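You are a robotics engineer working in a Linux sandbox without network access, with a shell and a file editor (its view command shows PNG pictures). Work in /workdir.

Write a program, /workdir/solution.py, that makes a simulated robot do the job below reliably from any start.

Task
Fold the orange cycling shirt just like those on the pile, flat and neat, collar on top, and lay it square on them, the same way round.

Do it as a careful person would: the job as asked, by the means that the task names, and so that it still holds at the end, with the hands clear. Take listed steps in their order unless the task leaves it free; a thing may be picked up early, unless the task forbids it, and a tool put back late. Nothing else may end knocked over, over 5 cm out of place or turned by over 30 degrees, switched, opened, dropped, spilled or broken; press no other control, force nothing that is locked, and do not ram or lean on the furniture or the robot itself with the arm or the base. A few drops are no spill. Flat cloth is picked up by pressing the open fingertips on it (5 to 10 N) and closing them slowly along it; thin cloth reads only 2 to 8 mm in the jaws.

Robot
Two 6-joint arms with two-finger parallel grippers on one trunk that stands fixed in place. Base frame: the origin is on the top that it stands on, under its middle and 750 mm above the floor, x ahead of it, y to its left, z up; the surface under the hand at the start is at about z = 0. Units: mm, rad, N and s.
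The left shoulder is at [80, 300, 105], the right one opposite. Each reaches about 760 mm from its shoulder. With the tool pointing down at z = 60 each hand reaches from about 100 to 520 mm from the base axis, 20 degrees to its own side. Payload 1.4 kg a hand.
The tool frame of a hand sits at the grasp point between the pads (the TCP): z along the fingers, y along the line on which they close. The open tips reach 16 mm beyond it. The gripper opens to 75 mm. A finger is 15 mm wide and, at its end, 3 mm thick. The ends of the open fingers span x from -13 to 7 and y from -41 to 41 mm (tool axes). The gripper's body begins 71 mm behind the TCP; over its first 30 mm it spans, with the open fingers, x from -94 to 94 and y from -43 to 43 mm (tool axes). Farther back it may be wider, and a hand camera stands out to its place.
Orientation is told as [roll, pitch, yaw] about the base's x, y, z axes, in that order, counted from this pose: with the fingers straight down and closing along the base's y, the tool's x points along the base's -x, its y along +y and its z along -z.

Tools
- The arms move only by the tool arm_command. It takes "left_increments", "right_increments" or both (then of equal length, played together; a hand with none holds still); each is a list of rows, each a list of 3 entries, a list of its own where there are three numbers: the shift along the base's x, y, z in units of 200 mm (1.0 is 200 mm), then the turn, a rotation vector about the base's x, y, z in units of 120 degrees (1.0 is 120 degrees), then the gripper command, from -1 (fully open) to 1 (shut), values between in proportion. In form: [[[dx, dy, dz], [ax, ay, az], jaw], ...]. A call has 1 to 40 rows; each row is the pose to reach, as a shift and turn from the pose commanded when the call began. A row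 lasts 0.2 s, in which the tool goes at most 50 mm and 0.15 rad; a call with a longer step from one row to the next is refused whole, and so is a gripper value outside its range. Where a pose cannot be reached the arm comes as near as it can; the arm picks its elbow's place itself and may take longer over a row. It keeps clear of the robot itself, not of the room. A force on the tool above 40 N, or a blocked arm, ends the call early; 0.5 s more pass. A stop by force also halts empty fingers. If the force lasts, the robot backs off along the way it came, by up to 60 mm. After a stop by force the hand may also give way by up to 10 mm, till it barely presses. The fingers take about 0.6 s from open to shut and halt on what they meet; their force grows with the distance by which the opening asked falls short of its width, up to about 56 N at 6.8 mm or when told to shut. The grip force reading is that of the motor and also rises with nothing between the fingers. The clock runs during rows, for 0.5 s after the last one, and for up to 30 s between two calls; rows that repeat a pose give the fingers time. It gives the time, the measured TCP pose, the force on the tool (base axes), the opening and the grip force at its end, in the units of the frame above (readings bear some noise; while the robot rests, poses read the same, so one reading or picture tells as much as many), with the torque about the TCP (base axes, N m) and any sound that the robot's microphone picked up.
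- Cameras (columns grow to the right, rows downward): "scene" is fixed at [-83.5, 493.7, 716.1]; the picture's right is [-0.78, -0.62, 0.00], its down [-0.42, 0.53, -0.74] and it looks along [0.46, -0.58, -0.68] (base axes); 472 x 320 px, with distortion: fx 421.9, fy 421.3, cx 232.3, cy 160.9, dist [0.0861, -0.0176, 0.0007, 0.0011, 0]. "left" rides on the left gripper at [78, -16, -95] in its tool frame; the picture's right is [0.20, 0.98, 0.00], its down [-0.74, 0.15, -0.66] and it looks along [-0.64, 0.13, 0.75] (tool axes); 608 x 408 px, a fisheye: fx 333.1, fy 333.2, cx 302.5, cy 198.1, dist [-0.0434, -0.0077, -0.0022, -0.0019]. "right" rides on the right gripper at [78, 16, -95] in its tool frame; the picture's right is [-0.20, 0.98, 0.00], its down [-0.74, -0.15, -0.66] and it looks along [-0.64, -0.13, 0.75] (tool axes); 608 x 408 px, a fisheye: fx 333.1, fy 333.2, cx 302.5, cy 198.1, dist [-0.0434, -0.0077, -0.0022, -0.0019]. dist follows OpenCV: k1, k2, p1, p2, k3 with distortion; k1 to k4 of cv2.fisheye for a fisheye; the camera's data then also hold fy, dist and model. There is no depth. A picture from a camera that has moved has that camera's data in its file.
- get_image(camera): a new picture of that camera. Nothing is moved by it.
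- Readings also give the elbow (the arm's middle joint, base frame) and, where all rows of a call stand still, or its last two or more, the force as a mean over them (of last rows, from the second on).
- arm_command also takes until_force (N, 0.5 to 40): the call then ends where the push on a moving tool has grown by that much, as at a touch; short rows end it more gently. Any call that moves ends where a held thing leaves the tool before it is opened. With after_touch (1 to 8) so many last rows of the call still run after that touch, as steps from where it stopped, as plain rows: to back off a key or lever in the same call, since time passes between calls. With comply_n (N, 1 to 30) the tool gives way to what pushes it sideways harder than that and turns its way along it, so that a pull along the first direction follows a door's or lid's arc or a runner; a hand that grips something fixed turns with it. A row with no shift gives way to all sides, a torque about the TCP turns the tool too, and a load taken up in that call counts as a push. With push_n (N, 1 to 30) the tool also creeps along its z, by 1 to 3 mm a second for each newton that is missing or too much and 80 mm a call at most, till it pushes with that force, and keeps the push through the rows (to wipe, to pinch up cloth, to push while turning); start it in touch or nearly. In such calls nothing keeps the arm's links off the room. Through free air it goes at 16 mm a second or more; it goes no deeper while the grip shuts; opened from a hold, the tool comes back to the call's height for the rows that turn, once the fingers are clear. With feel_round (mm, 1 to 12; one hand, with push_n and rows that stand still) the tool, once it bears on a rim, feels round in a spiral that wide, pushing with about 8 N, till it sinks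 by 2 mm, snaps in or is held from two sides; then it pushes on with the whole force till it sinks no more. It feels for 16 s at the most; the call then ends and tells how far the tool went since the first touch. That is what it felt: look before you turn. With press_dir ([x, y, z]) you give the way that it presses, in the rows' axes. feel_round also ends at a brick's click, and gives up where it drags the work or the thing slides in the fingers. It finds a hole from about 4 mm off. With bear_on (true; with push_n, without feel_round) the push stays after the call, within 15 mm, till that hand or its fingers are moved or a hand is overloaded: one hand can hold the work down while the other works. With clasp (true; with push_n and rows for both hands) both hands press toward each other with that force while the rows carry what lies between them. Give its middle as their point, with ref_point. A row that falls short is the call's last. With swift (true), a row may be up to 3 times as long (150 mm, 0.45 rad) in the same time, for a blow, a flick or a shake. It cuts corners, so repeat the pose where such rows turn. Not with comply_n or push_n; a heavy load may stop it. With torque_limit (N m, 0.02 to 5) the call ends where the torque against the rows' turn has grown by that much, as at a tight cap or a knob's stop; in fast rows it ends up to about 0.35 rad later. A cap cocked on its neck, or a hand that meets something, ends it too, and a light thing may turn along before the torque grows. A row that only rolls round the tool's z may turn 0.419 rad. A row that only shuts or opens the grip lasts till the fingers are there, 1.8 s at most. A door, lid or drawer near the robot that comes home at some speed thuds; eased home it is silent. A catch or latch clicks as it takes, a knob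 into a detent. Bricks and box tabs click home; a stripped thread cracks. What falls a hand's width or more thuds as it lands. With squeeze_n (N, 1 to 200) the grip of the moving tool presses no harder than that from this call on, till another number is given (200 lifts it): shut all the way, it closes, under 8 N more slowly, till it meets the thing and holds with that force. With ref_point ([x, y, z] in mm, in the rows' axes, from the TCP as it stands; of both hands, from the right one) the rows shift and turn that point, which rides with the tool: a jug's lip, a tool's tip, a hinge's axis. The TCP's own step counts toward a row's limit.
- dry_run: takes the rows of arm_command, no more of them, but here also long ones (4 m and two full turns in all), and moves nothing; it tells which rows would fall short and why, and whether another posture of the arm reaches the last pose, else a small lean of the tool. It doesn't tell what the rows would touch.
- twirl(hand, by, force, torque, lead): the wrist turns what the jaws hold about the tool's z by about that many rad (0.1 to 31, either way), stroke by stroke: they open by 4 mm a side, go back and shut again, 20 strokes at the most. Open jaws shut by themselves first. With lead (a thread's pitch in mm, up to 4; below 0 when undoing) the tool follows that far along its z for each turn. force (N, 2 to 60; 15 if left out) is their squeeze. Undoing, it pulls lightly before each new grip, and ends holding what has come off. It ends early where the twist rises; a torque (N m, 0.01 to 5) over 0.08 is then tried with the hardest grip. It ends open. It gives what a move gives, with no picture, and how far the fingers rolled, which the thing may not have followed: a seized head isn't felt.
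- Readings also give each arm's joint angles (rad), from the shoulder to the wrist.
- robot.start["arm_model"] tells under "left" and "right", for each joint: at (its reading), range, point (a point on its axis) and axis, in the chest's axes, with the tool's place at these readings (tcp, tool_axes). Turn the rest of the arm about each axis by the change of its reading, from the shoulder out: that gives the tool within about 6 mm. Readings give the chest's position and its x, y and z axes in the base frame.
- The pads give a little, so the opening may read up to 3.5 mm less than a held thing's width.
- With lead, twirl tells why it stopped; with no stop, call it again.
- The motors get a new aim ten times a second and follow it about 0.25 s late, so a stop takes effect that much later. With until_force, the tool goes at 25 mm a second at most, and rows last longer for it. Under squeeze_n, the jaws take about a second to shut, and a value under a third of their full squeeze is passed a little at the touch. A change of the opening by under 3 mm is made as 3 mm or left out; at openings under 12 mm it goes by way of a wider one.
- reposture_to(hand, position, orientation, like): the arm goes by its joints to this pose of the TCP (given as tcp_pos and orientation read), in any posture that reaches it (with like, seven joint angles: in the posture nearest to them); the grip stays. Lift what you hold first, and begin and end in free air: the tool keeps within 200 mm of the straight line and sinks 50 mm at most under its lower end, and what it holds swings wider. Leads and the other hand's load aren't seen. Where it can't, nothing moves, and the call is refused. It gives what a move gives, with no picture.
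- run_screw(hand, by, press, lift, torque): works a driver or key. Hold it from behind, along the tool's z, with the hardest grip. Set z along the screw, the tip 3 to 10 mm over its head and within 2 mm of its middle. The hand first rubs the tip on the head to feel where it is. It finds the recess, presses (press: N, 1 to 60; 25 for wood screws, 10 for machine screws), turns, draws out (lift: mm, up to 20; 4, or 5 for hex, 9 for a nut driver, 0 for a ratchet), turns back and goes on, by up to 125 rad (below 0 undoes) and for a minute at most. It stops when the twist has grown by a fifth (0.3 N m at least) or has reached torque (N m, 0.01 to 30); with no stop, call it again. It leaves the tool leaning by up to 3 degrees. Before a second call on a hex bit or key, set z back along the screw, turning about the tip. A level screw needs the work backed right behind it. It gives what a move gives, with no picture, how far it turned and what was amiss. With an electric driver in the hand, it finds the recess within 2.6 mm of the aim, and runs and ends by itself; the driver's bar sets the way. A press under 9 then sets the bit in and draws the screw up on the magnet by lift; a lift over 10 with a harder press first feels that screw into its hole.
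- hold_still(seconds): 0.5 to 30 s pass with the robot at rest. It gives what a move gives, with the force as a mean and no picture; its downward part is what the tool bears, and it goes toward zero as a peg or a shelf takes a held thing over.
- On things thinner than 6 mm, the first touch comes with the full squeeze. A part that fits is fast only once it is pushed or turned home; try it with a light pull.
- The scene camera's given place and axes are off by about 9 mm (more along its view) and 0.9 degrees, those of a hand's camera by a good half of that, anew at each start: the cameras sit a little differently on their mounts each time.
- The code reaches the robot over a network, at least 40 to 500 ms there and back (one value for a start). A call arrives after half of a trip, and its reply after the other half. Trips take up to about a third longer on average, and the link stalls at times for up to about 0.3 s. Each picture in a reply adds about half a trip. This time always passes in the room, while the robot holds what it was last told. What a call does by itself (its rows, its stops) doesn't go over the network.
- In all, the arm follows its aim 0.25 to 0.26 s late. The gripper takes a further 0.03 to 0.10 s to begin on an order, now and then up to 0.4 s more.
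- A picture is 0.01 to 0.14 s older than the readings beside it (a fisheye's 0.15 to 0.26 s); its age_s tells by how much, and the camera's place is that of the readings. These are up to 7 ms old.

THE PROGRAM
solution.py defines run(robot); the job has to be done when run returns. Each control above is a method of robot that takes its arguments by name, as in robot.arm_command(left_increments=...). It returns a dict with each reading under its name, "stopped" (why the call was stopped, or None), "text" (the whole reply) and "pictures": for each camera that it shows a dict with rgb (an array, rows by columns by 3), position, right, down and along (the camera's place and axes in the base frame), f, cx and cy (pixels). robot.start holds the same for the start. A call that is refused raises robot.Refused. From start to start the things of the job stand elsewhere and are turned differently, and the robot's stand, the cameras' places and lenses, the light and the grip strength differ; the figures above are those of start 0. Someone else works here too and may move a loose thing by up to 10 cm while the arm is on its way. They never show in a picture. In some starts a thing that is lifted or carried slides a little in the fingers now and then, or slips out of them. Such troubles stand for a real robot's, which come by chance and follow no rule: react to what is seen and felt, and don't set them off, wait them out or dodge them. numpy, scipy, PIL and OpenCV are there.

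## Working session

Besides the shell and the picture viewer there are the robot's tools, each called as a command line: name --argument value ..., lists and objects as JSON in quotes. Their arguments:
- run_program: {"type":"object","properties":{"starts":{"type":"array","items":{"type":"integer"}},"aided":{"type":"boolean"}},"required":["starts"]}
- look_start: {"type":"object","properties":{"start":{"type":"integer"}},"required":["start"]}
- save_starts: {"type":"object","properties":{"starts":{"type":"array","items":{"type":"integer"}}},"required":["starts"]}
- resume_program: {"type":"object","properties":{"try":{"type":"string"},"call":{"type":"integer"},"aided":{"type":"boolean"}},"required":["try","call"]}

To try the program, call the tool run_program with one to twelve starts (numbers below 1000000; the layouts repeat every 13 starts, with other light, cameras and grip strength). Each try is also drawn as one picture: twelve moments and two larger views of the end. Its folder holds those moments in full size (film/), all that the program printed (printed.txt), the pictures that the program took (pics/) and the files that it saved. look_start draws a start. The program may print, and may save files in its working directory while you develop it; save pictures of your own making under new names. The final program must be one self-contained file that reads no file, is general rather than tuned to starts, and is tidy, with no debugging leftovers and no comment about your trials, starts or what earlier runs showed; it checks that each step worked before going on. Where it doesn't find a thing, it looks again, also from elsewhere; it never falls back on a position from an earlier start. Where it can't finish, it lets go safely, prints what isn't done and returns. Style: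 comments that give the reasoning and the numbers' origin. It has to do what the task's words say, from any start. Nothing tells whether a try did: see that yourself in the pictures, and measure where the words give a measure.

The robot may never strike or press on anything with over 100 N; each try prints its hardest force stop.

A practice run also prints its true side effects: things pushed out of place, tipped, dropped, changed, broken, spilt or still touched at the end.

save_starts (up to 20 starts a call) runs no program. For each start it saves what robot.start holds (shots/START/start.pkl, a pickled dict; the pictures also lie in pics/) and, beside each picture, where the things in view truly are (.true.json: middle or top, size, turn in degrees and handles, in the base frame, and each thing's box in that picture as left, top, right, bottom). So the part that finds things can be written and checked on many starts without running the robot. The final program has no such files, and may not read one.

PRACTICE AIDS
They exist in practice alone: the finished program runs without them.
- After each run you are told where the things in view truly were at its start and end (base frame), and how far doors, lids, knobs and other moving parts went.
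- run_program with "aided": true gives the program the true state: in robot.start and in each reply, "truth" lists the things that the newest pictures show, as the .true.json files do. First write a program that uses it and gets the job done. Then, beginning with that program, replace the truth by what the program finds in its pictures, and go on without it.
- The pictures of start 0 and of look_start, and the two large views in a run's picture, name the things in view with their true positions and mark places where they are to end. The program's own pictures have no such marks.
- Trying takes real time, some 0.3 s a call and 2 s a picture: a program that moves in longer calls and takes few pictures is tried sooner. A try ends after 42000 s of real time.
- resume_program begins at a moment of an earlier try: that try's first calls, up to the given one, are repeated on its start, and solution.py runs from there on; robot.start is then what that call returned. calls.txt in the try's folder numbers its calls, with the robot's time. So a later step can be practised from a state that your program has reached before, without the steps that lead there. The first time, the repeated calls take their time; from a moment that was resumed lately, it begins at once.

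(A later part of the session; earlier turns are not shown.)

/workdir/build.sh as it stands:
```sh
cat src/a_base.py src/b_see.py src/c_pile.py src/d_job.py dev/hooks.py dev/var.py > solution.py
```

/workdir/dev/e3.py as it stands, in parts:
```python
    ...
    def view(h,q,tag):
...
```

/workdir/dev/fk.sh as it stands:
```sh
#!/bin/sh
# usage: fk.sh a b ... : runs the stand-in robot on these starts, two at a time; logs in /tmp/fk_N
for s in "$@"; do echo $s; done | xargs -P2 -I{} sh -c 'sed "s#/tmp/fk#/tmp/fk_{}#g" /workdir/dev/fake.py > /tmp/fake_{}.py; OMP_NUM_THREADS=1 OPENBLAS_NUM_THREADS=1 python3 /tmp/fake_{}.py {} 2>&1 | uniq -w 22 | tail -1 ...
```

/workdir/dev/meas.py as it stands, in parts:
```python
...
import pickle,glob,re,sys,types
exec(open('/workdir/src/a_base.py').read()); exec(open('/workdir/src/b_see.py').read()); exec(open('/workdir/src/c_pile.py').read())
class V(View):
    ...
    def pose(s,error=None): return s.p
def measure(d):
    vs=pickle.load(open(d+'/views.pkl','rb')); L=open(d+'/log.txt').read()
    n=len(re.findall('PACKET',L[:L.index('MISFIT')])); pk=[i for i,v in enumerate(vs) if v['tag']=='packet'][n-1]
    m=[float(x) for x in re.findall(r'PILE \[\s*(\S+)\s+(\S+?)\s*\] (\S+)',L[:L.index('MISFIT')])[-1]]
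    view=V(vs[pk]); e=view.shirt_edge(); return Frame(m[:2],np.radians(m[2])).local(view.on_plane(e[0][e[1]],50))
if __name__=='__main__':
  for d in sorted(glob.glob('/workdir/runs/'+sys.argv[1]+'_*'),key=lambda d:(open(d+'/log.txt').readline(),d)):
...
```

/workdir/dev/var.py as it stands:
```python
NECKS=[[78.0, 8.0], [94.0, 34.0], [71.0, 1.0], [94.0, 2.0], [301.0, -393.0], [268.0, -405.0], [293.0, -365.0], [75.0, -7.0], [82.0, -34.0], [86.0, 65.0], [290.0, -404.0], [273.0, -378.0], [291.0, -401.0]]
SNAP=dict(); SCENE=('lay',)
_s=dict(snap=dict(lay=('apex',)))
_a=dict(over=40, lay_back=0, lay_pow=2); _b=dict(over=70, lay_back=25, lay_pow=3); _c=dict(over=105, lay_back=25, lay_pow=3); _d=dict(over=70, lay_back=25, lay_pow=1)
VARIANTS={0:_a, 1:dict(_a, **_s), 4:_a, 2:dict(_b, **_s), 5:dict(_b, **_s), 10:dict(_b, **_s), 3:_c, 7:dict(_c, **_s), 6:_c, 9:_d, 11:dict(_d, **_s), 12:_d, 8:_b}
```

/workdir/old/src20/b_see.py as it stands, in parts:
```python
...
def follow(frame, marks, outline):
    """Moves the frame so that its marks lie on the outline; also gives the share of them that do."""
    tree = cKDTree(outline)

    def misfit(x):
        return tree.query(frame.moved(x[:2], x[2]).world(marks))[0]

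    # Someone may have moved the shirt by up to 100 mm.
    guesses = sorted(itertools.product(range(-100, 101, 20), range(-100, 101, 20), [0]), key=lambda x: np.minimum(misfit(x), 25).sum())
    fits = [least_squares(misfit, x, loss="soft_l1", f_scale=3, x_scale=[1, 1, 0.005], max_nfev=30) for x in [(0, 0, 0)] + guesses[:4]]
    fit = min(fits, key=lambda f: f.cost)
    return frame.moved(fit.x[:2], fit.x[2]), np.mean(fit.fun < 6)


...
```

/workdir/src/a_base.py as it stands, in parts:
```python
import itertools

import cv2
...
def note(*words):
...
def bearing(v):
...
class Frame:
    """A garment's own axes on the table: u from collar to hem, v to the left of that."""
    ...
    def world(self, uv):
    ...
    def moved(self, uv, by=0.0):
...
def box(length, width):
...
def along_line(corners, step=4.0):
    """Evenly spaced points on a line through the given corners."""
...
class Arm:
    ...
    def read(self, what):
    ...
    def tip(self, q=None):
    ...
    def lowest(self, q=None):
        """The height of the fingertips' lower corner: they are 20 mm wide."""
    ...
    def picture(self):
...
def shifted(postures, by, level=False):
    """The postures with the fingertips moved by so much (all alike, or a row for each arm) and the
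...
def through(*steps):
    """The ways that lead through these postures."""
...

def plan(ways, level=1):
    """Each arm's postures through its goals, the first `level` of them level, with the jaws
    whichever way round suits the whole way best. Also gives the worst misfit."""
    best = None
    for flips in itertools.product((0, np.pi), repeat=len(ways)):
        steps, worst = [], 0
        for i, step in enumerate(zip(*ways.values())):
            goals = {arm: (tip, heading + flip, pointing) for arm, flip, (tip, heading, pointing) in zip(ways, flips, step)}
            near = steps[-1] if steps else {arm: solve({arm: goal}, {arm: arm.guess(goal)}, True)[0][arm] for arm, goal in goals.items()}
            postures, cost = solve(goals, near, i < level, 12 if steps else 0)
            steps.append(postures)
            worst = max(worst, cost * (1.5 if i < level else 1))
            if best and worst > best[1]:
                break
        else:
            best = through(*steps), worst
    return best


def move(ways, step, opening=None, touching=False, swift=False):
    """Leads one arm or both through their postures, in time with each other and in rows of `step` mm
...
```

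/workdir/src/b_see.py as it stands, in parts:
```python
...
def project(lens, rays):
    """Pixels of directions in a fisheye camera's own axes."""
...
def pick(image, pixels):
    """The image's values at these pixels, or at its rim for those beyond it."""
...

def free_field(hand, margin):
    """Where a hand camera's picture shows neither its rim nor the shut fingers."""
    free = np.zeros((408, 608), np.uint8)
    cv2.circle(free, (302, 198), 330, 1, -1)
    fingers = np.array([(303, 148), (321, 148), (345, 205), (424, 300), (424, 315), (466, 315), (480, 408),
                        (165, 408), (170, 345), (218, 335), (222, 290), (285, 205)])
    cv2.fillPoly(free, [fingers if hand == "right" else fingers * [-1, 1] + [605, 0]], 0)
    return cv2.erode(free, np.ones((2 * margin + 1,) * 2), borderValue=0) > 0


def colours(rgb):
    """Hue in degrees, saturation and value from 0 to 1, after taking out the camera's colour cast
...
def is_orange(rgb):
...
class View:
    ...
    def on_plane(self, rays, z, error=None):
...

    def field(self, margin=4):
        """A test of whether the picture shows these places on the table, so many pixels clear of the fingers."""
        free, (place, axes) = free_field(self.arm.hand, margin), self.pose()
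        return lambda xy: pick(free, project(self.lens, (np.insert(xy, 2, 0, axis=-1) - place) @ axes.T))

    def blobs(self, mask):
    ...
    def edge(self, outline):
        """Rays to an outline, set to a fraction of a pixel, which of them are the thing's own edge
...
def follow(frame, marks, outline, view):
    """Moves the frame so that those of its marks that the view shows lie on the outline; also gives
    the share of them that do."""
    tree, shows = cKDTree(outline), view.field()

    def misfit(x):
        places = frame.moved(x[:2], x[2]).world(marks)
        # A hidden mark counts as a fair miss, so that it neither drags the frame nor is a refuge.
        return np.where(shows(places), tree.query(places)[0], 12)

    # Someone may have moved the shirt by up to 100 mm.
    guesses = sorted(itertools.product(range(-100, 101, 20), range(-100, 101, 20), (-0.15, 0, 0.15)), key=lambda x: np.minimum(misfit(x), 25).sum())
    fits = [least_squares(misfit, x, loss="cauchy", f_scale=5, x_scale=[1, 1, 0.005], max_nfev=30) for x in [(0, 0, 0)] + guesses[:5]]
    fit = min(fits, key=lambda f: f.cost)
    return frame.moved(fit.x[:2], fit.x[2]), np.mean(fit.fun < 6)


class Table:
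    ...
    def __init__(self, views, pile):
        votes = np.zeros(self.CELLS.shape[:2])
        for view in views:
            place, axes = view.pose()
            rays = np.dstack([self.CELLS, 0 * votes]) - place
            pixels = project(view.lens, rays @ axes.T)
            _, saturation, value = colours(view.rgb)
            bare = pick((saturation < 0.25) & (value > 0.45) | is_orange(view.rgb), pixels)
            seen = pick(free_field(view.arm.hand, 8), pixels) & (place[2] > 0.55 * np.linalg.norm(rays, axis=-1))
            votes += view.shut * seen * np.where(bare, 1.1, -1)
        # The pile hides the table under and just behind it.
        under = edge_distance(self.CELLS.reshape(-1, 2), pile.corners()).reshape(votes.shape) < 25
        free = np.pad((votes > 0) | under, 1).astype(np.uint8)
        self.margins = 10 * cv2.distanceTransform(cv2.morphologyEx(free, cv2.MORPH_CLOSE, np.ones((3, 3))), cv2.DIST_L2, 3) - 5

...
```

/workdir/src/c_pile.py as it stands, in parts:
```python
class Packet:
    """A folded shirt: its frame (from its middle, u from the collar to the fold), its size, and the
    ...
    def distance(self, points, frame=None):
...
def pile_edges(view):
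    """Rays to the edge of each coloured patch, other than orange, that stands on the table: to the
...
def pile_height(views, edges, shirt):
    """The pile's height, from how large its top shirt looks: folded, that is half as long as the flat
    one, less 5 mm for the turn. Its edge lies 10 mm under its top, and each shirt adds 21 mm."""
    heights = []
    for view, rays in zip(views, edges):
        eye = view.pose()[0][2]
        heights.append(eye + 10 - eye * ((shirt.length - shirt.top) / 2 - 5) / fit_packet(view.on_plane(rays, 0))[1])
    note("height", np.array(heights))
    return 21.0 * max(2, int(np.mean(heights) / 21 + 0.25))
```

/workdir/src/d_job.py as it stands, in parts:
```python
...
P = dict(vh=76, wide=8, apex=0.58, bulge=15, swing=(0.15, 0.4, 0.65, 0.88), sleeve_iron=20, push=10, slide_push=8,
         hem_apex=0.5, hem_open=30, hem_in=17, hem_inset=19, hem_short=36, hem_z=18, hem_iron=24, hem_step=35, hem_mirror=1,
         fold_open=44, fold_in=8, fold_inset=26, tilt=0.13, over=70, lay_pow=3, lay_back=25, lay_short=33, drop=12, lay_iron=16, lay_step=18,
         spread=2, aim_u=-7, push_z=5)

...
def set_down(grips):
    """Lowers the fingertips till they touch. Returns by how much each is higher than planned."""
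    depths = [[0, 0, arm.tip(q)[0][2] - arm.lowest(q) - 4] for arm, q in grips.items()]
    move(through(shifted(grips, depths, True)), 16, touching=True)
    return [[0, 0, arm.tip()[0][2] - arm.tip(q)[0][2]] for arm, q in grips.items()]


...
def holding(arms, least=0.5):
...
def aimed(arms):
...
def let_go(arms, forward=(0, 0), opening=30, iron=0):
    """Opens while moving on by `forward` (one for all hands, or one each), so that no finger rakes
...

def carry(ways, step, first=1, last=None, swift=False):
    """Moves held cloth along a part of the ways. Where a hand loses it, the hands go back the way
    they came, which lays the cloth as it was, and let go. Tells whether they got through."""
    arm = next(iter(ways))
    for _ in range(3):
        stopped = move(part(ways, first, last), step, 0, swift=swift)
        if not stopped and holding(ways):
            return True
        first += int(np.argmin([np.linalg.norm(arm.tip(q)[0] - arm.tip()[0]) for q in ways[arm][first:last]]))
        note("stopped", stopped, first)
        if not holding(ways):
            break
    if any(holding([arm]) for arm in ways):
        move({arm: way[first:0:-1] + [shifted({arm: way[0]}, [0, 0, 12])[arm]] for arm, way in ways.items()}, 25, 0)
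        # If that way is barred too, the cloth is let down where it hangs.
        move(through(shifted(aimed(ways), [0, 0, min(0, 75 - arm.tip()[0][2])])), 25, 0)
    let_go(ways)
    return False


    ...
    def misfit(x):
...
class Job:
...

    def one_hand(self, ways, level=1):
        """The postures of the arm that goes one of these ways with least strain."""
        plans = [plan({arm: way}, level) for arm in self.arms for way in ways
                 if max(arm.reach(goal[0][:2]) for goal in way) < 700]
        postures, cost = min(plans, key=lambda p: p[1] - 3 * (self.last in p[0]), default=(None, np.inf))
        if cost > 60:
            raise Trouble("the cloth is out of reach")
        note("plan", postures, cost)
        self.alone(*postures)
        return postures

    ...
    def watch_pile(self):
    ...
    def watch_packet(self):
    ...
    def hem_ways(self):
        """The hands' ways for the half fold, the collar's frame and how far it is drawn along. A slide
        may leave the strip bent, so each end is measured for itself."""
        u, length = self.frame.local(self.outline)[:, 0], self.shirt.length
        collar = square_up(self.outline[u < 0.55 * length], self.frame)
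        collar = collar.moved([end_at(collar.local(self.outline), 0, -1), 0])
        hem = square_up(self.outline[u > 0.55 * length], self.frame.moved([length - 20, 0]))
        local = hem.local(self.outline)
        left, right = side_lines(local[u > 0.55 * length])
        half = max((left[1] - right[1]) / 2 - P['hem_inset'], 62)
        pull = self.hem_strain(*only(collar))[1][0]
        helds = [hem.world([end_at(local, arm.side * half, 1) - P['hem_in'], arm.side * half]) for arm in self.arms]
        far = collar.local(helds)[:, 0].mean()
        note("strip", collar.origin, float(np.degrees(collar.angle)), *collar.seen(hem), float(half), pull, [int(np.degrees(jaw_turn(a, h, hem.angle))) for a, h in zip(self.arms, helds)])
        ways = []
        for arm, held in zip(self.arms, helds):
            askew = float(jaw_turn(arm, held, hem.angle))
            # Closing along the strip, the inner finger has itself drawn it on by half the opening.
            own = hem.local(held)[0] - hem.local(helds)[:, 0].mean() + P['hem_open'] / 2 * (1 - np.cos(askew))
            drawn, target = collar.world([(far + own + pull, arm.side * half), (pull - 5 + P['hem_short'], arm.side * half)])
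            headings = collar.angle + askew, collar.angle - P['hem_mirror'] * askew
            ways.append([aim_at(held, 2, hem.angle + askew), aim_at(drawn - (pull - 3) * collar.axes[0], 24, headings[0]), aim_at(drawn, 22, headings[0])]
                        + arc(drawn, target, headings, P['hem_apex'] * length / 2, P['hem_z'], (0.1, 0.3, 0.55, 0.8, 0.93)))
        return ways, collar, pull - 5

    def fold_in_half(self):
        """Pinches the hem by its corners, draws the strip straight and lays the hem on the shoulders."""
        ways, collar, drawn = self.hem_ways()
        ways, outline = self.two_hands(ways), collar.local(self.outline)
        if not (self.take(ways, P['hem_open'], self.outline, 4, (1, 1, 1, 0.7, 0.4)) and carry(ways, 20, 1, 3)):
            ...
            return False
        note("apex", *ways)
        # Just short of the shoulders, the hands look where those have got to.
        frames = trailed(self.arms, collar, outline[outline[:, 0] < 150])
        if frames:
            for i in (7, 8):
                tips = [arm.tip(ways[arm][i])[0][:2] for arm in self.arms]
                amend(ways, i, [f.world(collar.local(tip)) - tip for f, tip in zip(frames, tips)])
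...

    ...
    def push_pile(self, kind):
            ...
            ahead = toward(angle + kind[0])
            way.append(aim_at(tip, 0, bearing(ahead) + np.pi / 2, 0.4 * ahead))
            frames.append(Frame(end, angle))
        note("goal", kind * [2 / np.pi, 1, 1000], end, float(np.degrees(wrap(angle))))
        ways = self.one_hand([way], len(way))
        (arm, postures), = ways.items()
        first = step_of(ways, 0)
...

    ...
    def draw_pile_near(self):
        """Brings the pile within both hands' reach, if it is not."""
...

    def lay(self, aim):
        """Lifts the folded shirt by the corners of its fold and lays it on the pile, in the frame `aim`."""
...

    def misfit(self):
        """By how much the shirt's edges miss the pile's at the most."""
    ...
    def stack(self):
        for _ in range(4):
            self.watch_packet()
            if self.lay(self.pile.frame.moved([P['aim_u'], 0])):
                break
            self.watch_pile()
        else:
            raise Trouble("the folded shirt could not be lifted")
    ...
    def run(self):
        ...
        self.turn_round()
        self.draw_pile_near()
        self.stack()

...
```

View /workdir/dev/m.png

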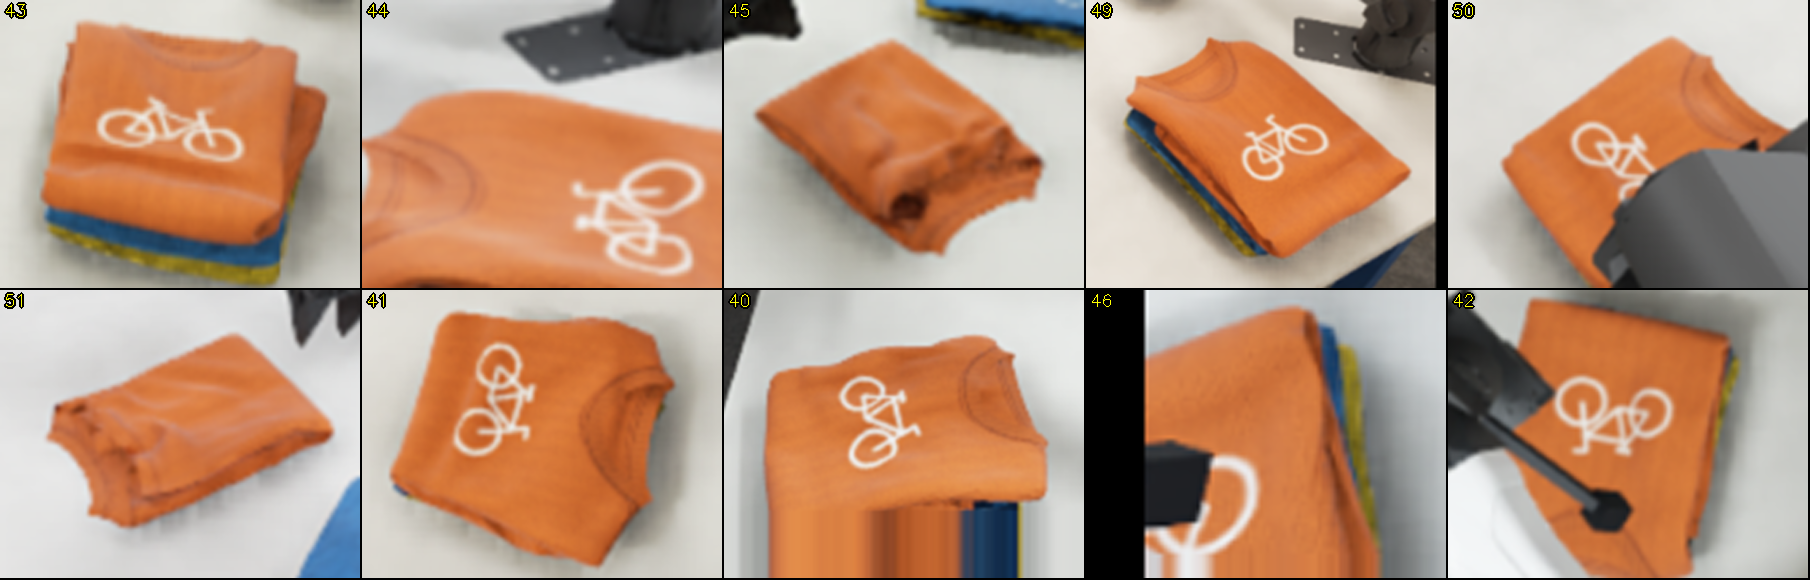

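```bash
cd /workdir; python3 - <<'EOF'
def rep(s,a,b):
    assert s.count(a)==1,(s.count(a),a); return s.replace(a,b)
s=open('src/a_base.py').read()
s=rep(s,'''def plan(ways, level=1):
    """Each arm's postures through its goals, the first `level` of them level, with the jaws
    whichever way round suits the whole way best. Also gives the worst misfit."""''','''def plan(ways, level=1, flipping=0):
    """Each arm's postures through its goals, the first `level` of them level, with the jaws whichever
    way round suits the whole way best. Also gives the worst misfit, or `flipping` if a flip costs more."""''')
s=rep(s,"steps, worst = [], 0\n","steps, worst = [], flipping * any(flips)\n")
open('src/a_base.py','w').write(s)

s=open('src/b_see.py').read()
s=rep(s,'''    def field(self, margin=4):
        """A test of whether the picture shows these places on the table, so many pixels clear of the fingers."""
        free, (place, axes) = free_field(self.arm.hand, margin), self.pose()
        return lambda xy: pick(free, project(self.lens, (np.insert(xy, 2, 0, axis=-1) - place) @ axes.T))
''','''    def pixels(self, xy, z=0):
        place, axes = self.pose()
        return project(self.lens, (np.insert(xy, 2, z, axis=-1) - place) @ axes.T)

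    def shows(self, xy, z=0):
        return pick(free_field(self.arm.hand, 6), self.pixels(xy, z))

    def bare(self, xy, z=0):
        """Whether the picture has the table's pale grey at these places."""
        _, saturation, value = colours(self.rgb)
        return pick((saturation < 0.25) & (value > 0.45), self.pixels(xy, z))
''')
s=rep(s,"tree, shows = cKDTree(outline), view.field()","tree = cKDTree(outline)")
s=rep(s,"np.where(shows(places),","np.where(view.shows(places),")
s=rep(s,"def free_field(","@functools.lru_cache(None)\ndef free_field(")
s=rep(s,'''            place, axes = view.pose()
            rays = np.dstack([self.CELLS, 0 * votes]) - place
            pixels = project(view.lens, rays @ axes.T)
            _, saturation, value = colours(view.rgb)
            bare = pick((saturation < 0.25) & (value > 0.45) | is_orange(view.rgb), pixels)
            seen = pick(free_field(view.arm.hand, 8), pixels) & (place[2] > 0.55 * np.linalg.norm(rays, axis=-1))
            votes += view.shut * seen * np.where(bare, 1.1, -1)
''','''            eye = view.pose()[0]
            bare = view.bare(self.CELLS) | pick(is_orange(view.rgb), view.pixels(self.CELLS))
            steep = np.linalg.norm(self.CELLS - eye[:2], axis=-1) < 1.5 * eye[2]
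            votes += (view.shut & steep & view.shows(self.CELLS)) * np.where(bare, 1.1, -1)
''')
open('src/b_see.py','w').write(s)
s=open('src/a_base.py').read(); s=s.replace("import itertools\n","import functools\nimport itertools\n",1); open('src/a_base.py','w').write(s)

s=open('src/d_job.py').read()
s=rep(s,'''    depths = [[0, 0, arm.tip(q)[0][2] - arm.lowest(q) - 4] for arm, q in grips.items()]
    move(through(shifted(grips, depths, True)), 16, touching=True)
''','''    depths = np.array([[0, 0, arm.tip(q)[0][2] - arm.lowest(q) - 4] for arm, q in grips.items()])
    # The table may be 10 mm higher than the readings have it, so the last 21 mm go at a third of the speed.
    high, low = (shifted(grips, depths + [0, 0, z], True) for z in (21, 0))
    move({arm: np.linspace(high[arm], low[arm], 5) for arm in grips}, 16, touching=True)
''')
s=rep(s,'''def carry(ways, step, first=1, last=None, swift=False):
    """Moves held cloth along a part of the ways. Where a hand loses it, the hands go back the way
    they came, which lays the cloth as it was, and let go. Tells whether they got through."""''','''def put_back(ways, reached):
    """Goes back the way the hands came, which lays the cloth as it was, and lets go."""
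    if any(holding([arm]) for arm in ways):
        move({arm: way[reached:0:-1] + [shifted({arm: way[0]}, [0, 0, 12])[arm]] for arm, way in ways.items()}, 25, 0)
        # If that way is barred, the cloth is let down where it hangs.
        move(through(shifted(aimed(ways), [0, 0, min(0, 75 - next(iter(ways)).tip()[0][2])])), 25, 0)
    let_go(ways)


def carry(ways, step, first=1, last=None, swift=False):
    """Moves held cloth along a part of the ways, or puts it back if a hand loses it. Tells which."""''')
s=rep(s,'''    if any(holding([arm]) for arm in ways):
        move({arm: way[first:0:-1] + [shifted({arm: way[0]}, [0, 0, 12])[arm]] for arm, way in ways.items()}, 25, 0)
        # If that way is barred too, the cloth is let down where it hangs.
        move(through(shifted(aimed(ways), [0, 0, min(0, 75 - arm.tip()[0][2])])), 25, 0)
    let_go(ways)
    return False
''','''    put_back(ways, first)
    return False
''')
s=rep(s,"def one_hand(self, ways, level=1):","def one_hand(self, ways, level=1, flipping=0):")
s=rep(s,"plan({arm: way}, level) for arm","plan({arm: way}, level, flipping) for arm")
s=rep(s,"bearing(ahead) + np.pi / 2, 0.4 * ahead)","bearing(ahead) - np.pi / 2, 0.4 * ahead)")
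s=rep(s,"        ways = self.one_hand([way], len(way))\n","        # The fingers' edge on the camera's side is the steep one; the other would shove the upper shirts.\n        ways = self.one_hand([way], len(way), 40)\n")
s=rep(s,"(pull - 5 + P['hem_short'], arm.side * half)])","(pull - 5 + P['hem_short'], arm.side * half + P['hem_shift'])])")
s=rep(s,"hem_short=36,","hem_short=29, hem_shift=5,")
s=rep(s,"over=70, lay_pow=3, lay_back=25,","over=85, lay_pow=1.5, lay_back=20,")
s=rep(s,"aim_u=-7","aim_u=-5")
s=rep(s,'''        note("apex", *ways)
        for i, j in ((7, 8), (8, 10), (10, 12), (12, None)):
            if not carry(ways, P['lay_step'], i, j):
                return False
            note("apex" if j else "none", *ways)
''','''        if self.pile_has_moved():
            put_back(ways, 6)
            return False
        if not carry(ways, P['lay_step'], 7):
            return False
''')
s=rep(s,'''    def lay(self, aim):''','''    def pile_has_moved(self):
        """Whether a hand over the pile sees bare table along a line 20 mm inside the pile's edge."""
        pile, views = self.pile, [arm.picture() for arm in self.arms]
        line = pile.frame.world(rim(pile.length - 60, pile.width - 40))
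        shares = [np.mean(view.bare(line, pile.height - 5) & view.shows(line, pile.height - 5)) for view in views]
        note("bare", np.array(shares))
        return max(shares) > 0.15

    def lay(self, aim):''')
s=rep(s,'''        for _ in range(4):
            self.watch_packet()
            if self.lay(self.pile.frame.moved([P['aim_u'], 0])):
                break
            self.watch_pile()
''','''        for _ in range(4):
            self.draw_pile_near()
            self.watch_packet()
            if self.lay(self.pile.frame.moved([P['aim_u'], 0])):
                break
''')
s=rep(s,"        self.draw_pile_near()\n        self.stack()","        self.stack()")
open('src/d_job.py','w').write(s)
v=open('dev/var.py').read().split('\n')[0]
open('dev/var.py','w').write(v+'''
SNAP=dict(); SCENE=()
_a=dict(wide=4, vh=70); _b=dict(wide=0, vh=64); _c=dict(wide=7, vh=60)
VARIANTS={0:_a, 1:_b, 2:_c, 3:_a, 7:_b, 8:_c, 9:_a, 4:_b, 5:_c, 6:_a, 10:_b, 11:_c, 12:_a}
''')
EOF
cat > dev/tbare.py <<'EOF'
exec(open('/workdir/dev/meas.py').read().split("if __name__")[0])
def rim(length, width):
    corners = box(length, width); return along_line(np.vstack([corners, corners[:1]]), 45)
for s in (40,41,44,46,49,50):
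    d=f'/workdir/runs/021_start{s}'; vs=[V(v) for v in pickle.load(open(d+'/views.pkl','rb')) if v['tag']=='apex'][:2]; L=open(d+'/log.txt').read()
    m=[float(x) for x in re.findall(r'PILE \[\s*(\S+)\s+(\S+?)\s*\] (\S+)',L[:L.index('MISFIT')])[-1]]; f=Frame(m[:2],np.radians(m[2]))
    out=[]
    for sh in ((0,0),(12,0),(0,12),(0,-12),(35,0),(-35,0),(0,35),(0,-35),(0,60),(-60,0),(60,0)):
        line=f.moved(sh).world(rim(161,137)); out.append('/'.join('%.2f'%np.mean(v.bare(line,37)&v.shows(line,37)) for v in vs))
    print(s,*out)
EOF
python3 dev/tbare.py; sh build.sh; sh dev/fk.sh 0 1 2 3 7 9 2>&1 | cut -c1-60; for s in 0 1 2 3 7 9; do echo "--- $s $(grep -E 'Traceback|Error|FAILED|BARE|HOME' /tmp/fk_$s/log.txt | tr '\n' ' ')"; grep -A2 '== push_pile' /tmp/fk_$s/log.txt | grep -E 'GOAL|PLAN ' | tr '\n' ' '; echo; done
```

```text
40 0.00/0.00 0.00/0.00 0.00/0.00 0.00/0.00 0.08/0.23 0.00/0.00 0.00/0.15 0.08/0.00 0.00/0.15 0.23/0.08 0.15/0.23
41 0.00/0.00 0.08/0.00 0.00/0.00 0.00/0.00 0.15/0.23 0.00/0.08 0.15/0.31 0.00/0.08 0.08/0.23 0.00/0.00 0.00/0.23
44 0.00/0.00 0.00/0.00 0.00/0.00 0.00/0.00 0.23/0.15 0.08/0.08 0.08/0.08 0.23/0.08 0.00/0.23 0.00/0.00 0.08/0.08
46 0.00/0.00 0.00/0.00 0.00/0.00 0.00/0.00 0.08/0.31 0.00/0.08 0.00/0.23 0.23/0.00 0.00/0.31 0.00/0.08 0.08/0.31
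49 0.15/0.00 0.00/0.00 0.08/0.00 0.15/0.00 0.23/0.15 0.15/0.08 0.08/0.15 0.23/0.15 0.00/0.15 0.08/0.00 0.00/0.00
50 0.31/0.00 0.00/0.00 0.15/0.00 0.15/0.00 0.31/0.15 0.08/0.08 0.15/0.08 0.31/0.08 0.15/0.15 0.00/0.00 0.31/0.15
start 0 sim 217 cpu 32.6 l1.9 l18.3 STEPS 9.38 9.38 STRIP [7
start 1 sim 237 cpu 35.5 l11.3 r0.0 STEPS 23.45 23.45 STRIP 
start 2 sim 217 cpu 32.4 l11.2 l15.3 STEPS 3.73 3.73 STRIP [
start 3 sim 251 cpu 37.4 l9.5 r0.0 STEPS 18.81 18.81 STRIP [
start 7 sim 254 cpu 38.0 l8.8 r14.7 STEPS 3.5 3.5 STRIP [70.
start 9 sim 217 cpu 36.7 l8.9 l0.0 STEPS 8.07 8.07 STRIP [83
--- 0 BARE [0. 0.] HOME [4.68 0.73] 0.0 
GOAL [  3. 360.   2.] [302.58  98.83] 14.23 PLAN l 14.7 GOAL [  1. 360.  -2.] [342.36 448.93] -27.08 PLAN l 13.8 
--- 1 BARE [0. 0.] HOME [11.34 -0.62] -0.12 
GOAL [  3. 120.  -1.] [303.07 380.63] 4.33 PLAN l 5.1 GOAL [  3. 270.   0.] [324.15 111.65] 4.42 PLAN l 5.1 GOAL [  1. 390.   0.] [293.43 500.64] 4.5 PLAN l 11.4 
--- 2 BARE [0. 0.] HOME [5.44 0.25] -0.0 
GOAL [  3. 330.  -3.] [338.08 164.84] -25.45 PLAN l 5.1 GOAL [  1. 330.   3.] [322.48 481.74] 31.16 PLAN l 5.1 
--- 3 BARE [0. 0.] HOME [ 7.15 -0.53] 0.0 
GOAL [ 0. 30.  0.] [320.98 444.69] -26.71 PLAN l 0.0 GOAL [  3. 360.   2.] [283.87  94.57] 14.64 PLAN l 11.5 GOAL [  1. 360.  -2.] [320.04 445.32] -26.56 PLAN l 12.7 GOAL [ 2. 30.  0.] [296.79 456.6 ] -26.56 PLAN l 9.4 
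--- 7 BARE [0. 0.] HOME [ 9.77 -1.02] -0.0 
GOAL [ 0. 45.  0.] [321.88 459.49] -24.04 PLAN l 0.0 GOAL [  3. 390.   2.] [310.62  79.1 ] 20.71 PLAN l 12.6 GOAL [  1. 390.  -2.] [320.73 459.48] -23.98 PLAN l 19.7 GOAL [ 2. 45.  0.] [284.59 475.33] -24.02 PLAN l 11.0 
--- 9 BARE [0. 0.] HOME [3.34 1.31] 0.0 
GOAL [  3. 330.   0.] [302.32  69.7 ] -4.94 PLAN l 5.1 GOAL [  1. 330.   0.] [330.48 399.83] -4.91 PLAN l 12.3 
```

```bash
cd /workdir; cat > dev/tbare.py <<'EOF'
exec(open('/workdir/dev/meas.py').read().split("if __name__")[0])
for s in (40,41,44,46,49,50):
    d=f'/workdir/runs/021_start{s}'; vs=[V(v) for v in pickle.load(open(d+'/views.pkl','rb')) if v['tag']=='apex'][:2]; L=open(d+'/log.txt').read()
    m=[float(x) for x in re.findall(r'PILE \[\s*(\S+)\s+(\S+?)\s*\] (\S+)',L[:L.index('MISFIT')])[-1]]; f=Frame(m[:2],np.radians(m[2]))
    E=[[v.on_plane(r,32) for r,_ in pile_edges(v) if len(r)>50] for v in vs]
    out=[]
    for sh in ((0,0),(12,0),(0,12),(0,-12),(35,0),(-35,0),(0,35),(0,-35),(0,60),(-60,0),(60,0)):
        p=Packet(f.moved(sh),221,177); out.append('/'.join('%.0f'%min([np.percentile(p.distance(e),90) for e in es],default=-1) for es in E))
    print(s,[len(e) for e in E],*out)
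EOF
python3 dev/tbare.py
```

```text
40 [1, 1] 2/10 0/10 12/0 2/22 0/10 37/30 35/0 2/45 60/0 62/55 0/10
41 [0, 1] -1/19 -1/19 -1/7 -1/31 -1/19 -1/37 -1/2 -1/54 -1/2 -1/62 -1/19
44 [1, 1] 11/12 11/12 23/2 5/24 11/12 35/36 46/1 28/47 71/1 60/61 15/12
46 [1, 1] 6/12 6/12 18/0 0/24 6/12 22/32 41/0 0/47 66/7 47/57 6/12
49 [1, 1] 8/12 8/12 20/2 6/24 9/12 39/36 43/1 29/47 68/1 64/61 31/12
50 [1, 1] 12/19 12/19 24/7 4/31 12/19 28/36 47/1 27/54 72/1 53/61 30/19
```

```bash
cd /workdir && ls && wc -l src/*.py dev/hooks.py dev/var.py && cat build.sh && cat dev/var.py && cat dev/tbare.py
```

```text
build.sh
dev
log.txt
old
pics
runs
shots
solution.py
src
start0
views.pkl
  420 src/a_base.py
  237 src/b_see.py
  103 src/c_pile.py
  799 src/d_job.py
   85 dev/hooks.py
    4 dev/var.py
 1648 total
cat src/a_base.py src/b_see.py src/c_pile.py src/d_job.py dev/hooks.py dev/var.py > solution.py
NECKS=[[78.0, 8.0], [94.0, 34.0], [71.0, 1.0], [94.0, 2.0], [301.0, -393.0], [268.0, -405.0], [293.0, -365.0], [75.0, -7.0], [82.0, -34.0], [86.0, 65.0], [290.0, -404.0], [273.0, -378.0], [291.0, -401.0]]
SNAP=dict(); SCENE=()
_a=dict(wide=4, vh=70); _b=dict(wide=0, vh=64); _c=dict(wide=7, vh=60)
VARIANTS={0:_a, 1:_b, 2:_c, 3:_a, 7:_b, 8:_c, 9:_a, 4:_b, 5:_c, 6:_a, 10:_b, 11:_c, 12:_a}
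exec(open('/workdir/dev/meas.py').read().split("if __name__")[0])
for s in (40,41,44,46,49,50):
    d=f'/workdir/runs/021_start{s}'; vs=[V(v) for v in pickle.load(open(d+'/views.pkl','rb')) if v['tag']=='apex'][:2]; L=open(d+'/log.txt').read()
    m=[float(x) for x in re.findall(r'PILE \[\s*(\S+)\s+(\S+?)\s*\] (\S+)',L[:L.index('MISFIT')])[-1]]; f=Frame(m[:2],np.radians(m[2]))
    E=[[v.on_plane(r,32) for r,_ in pile_edges(v) if len(r)>50] for v in vs]
    out=[]
    for sh in ((0,0),(12,0),(0,12),(0,-12),(35,0),(-35,0),(0,35),(0,-35),(0,60),(-60,0),(60,0)):
        p=Packet(f.moved(sh),221,177); out.append('/'.join('%.0f'%min([np.percentile(p.distance(e),90) for e in es],default=-1) for es in E))
    print(s,[len(e) for e in E],*out)
```

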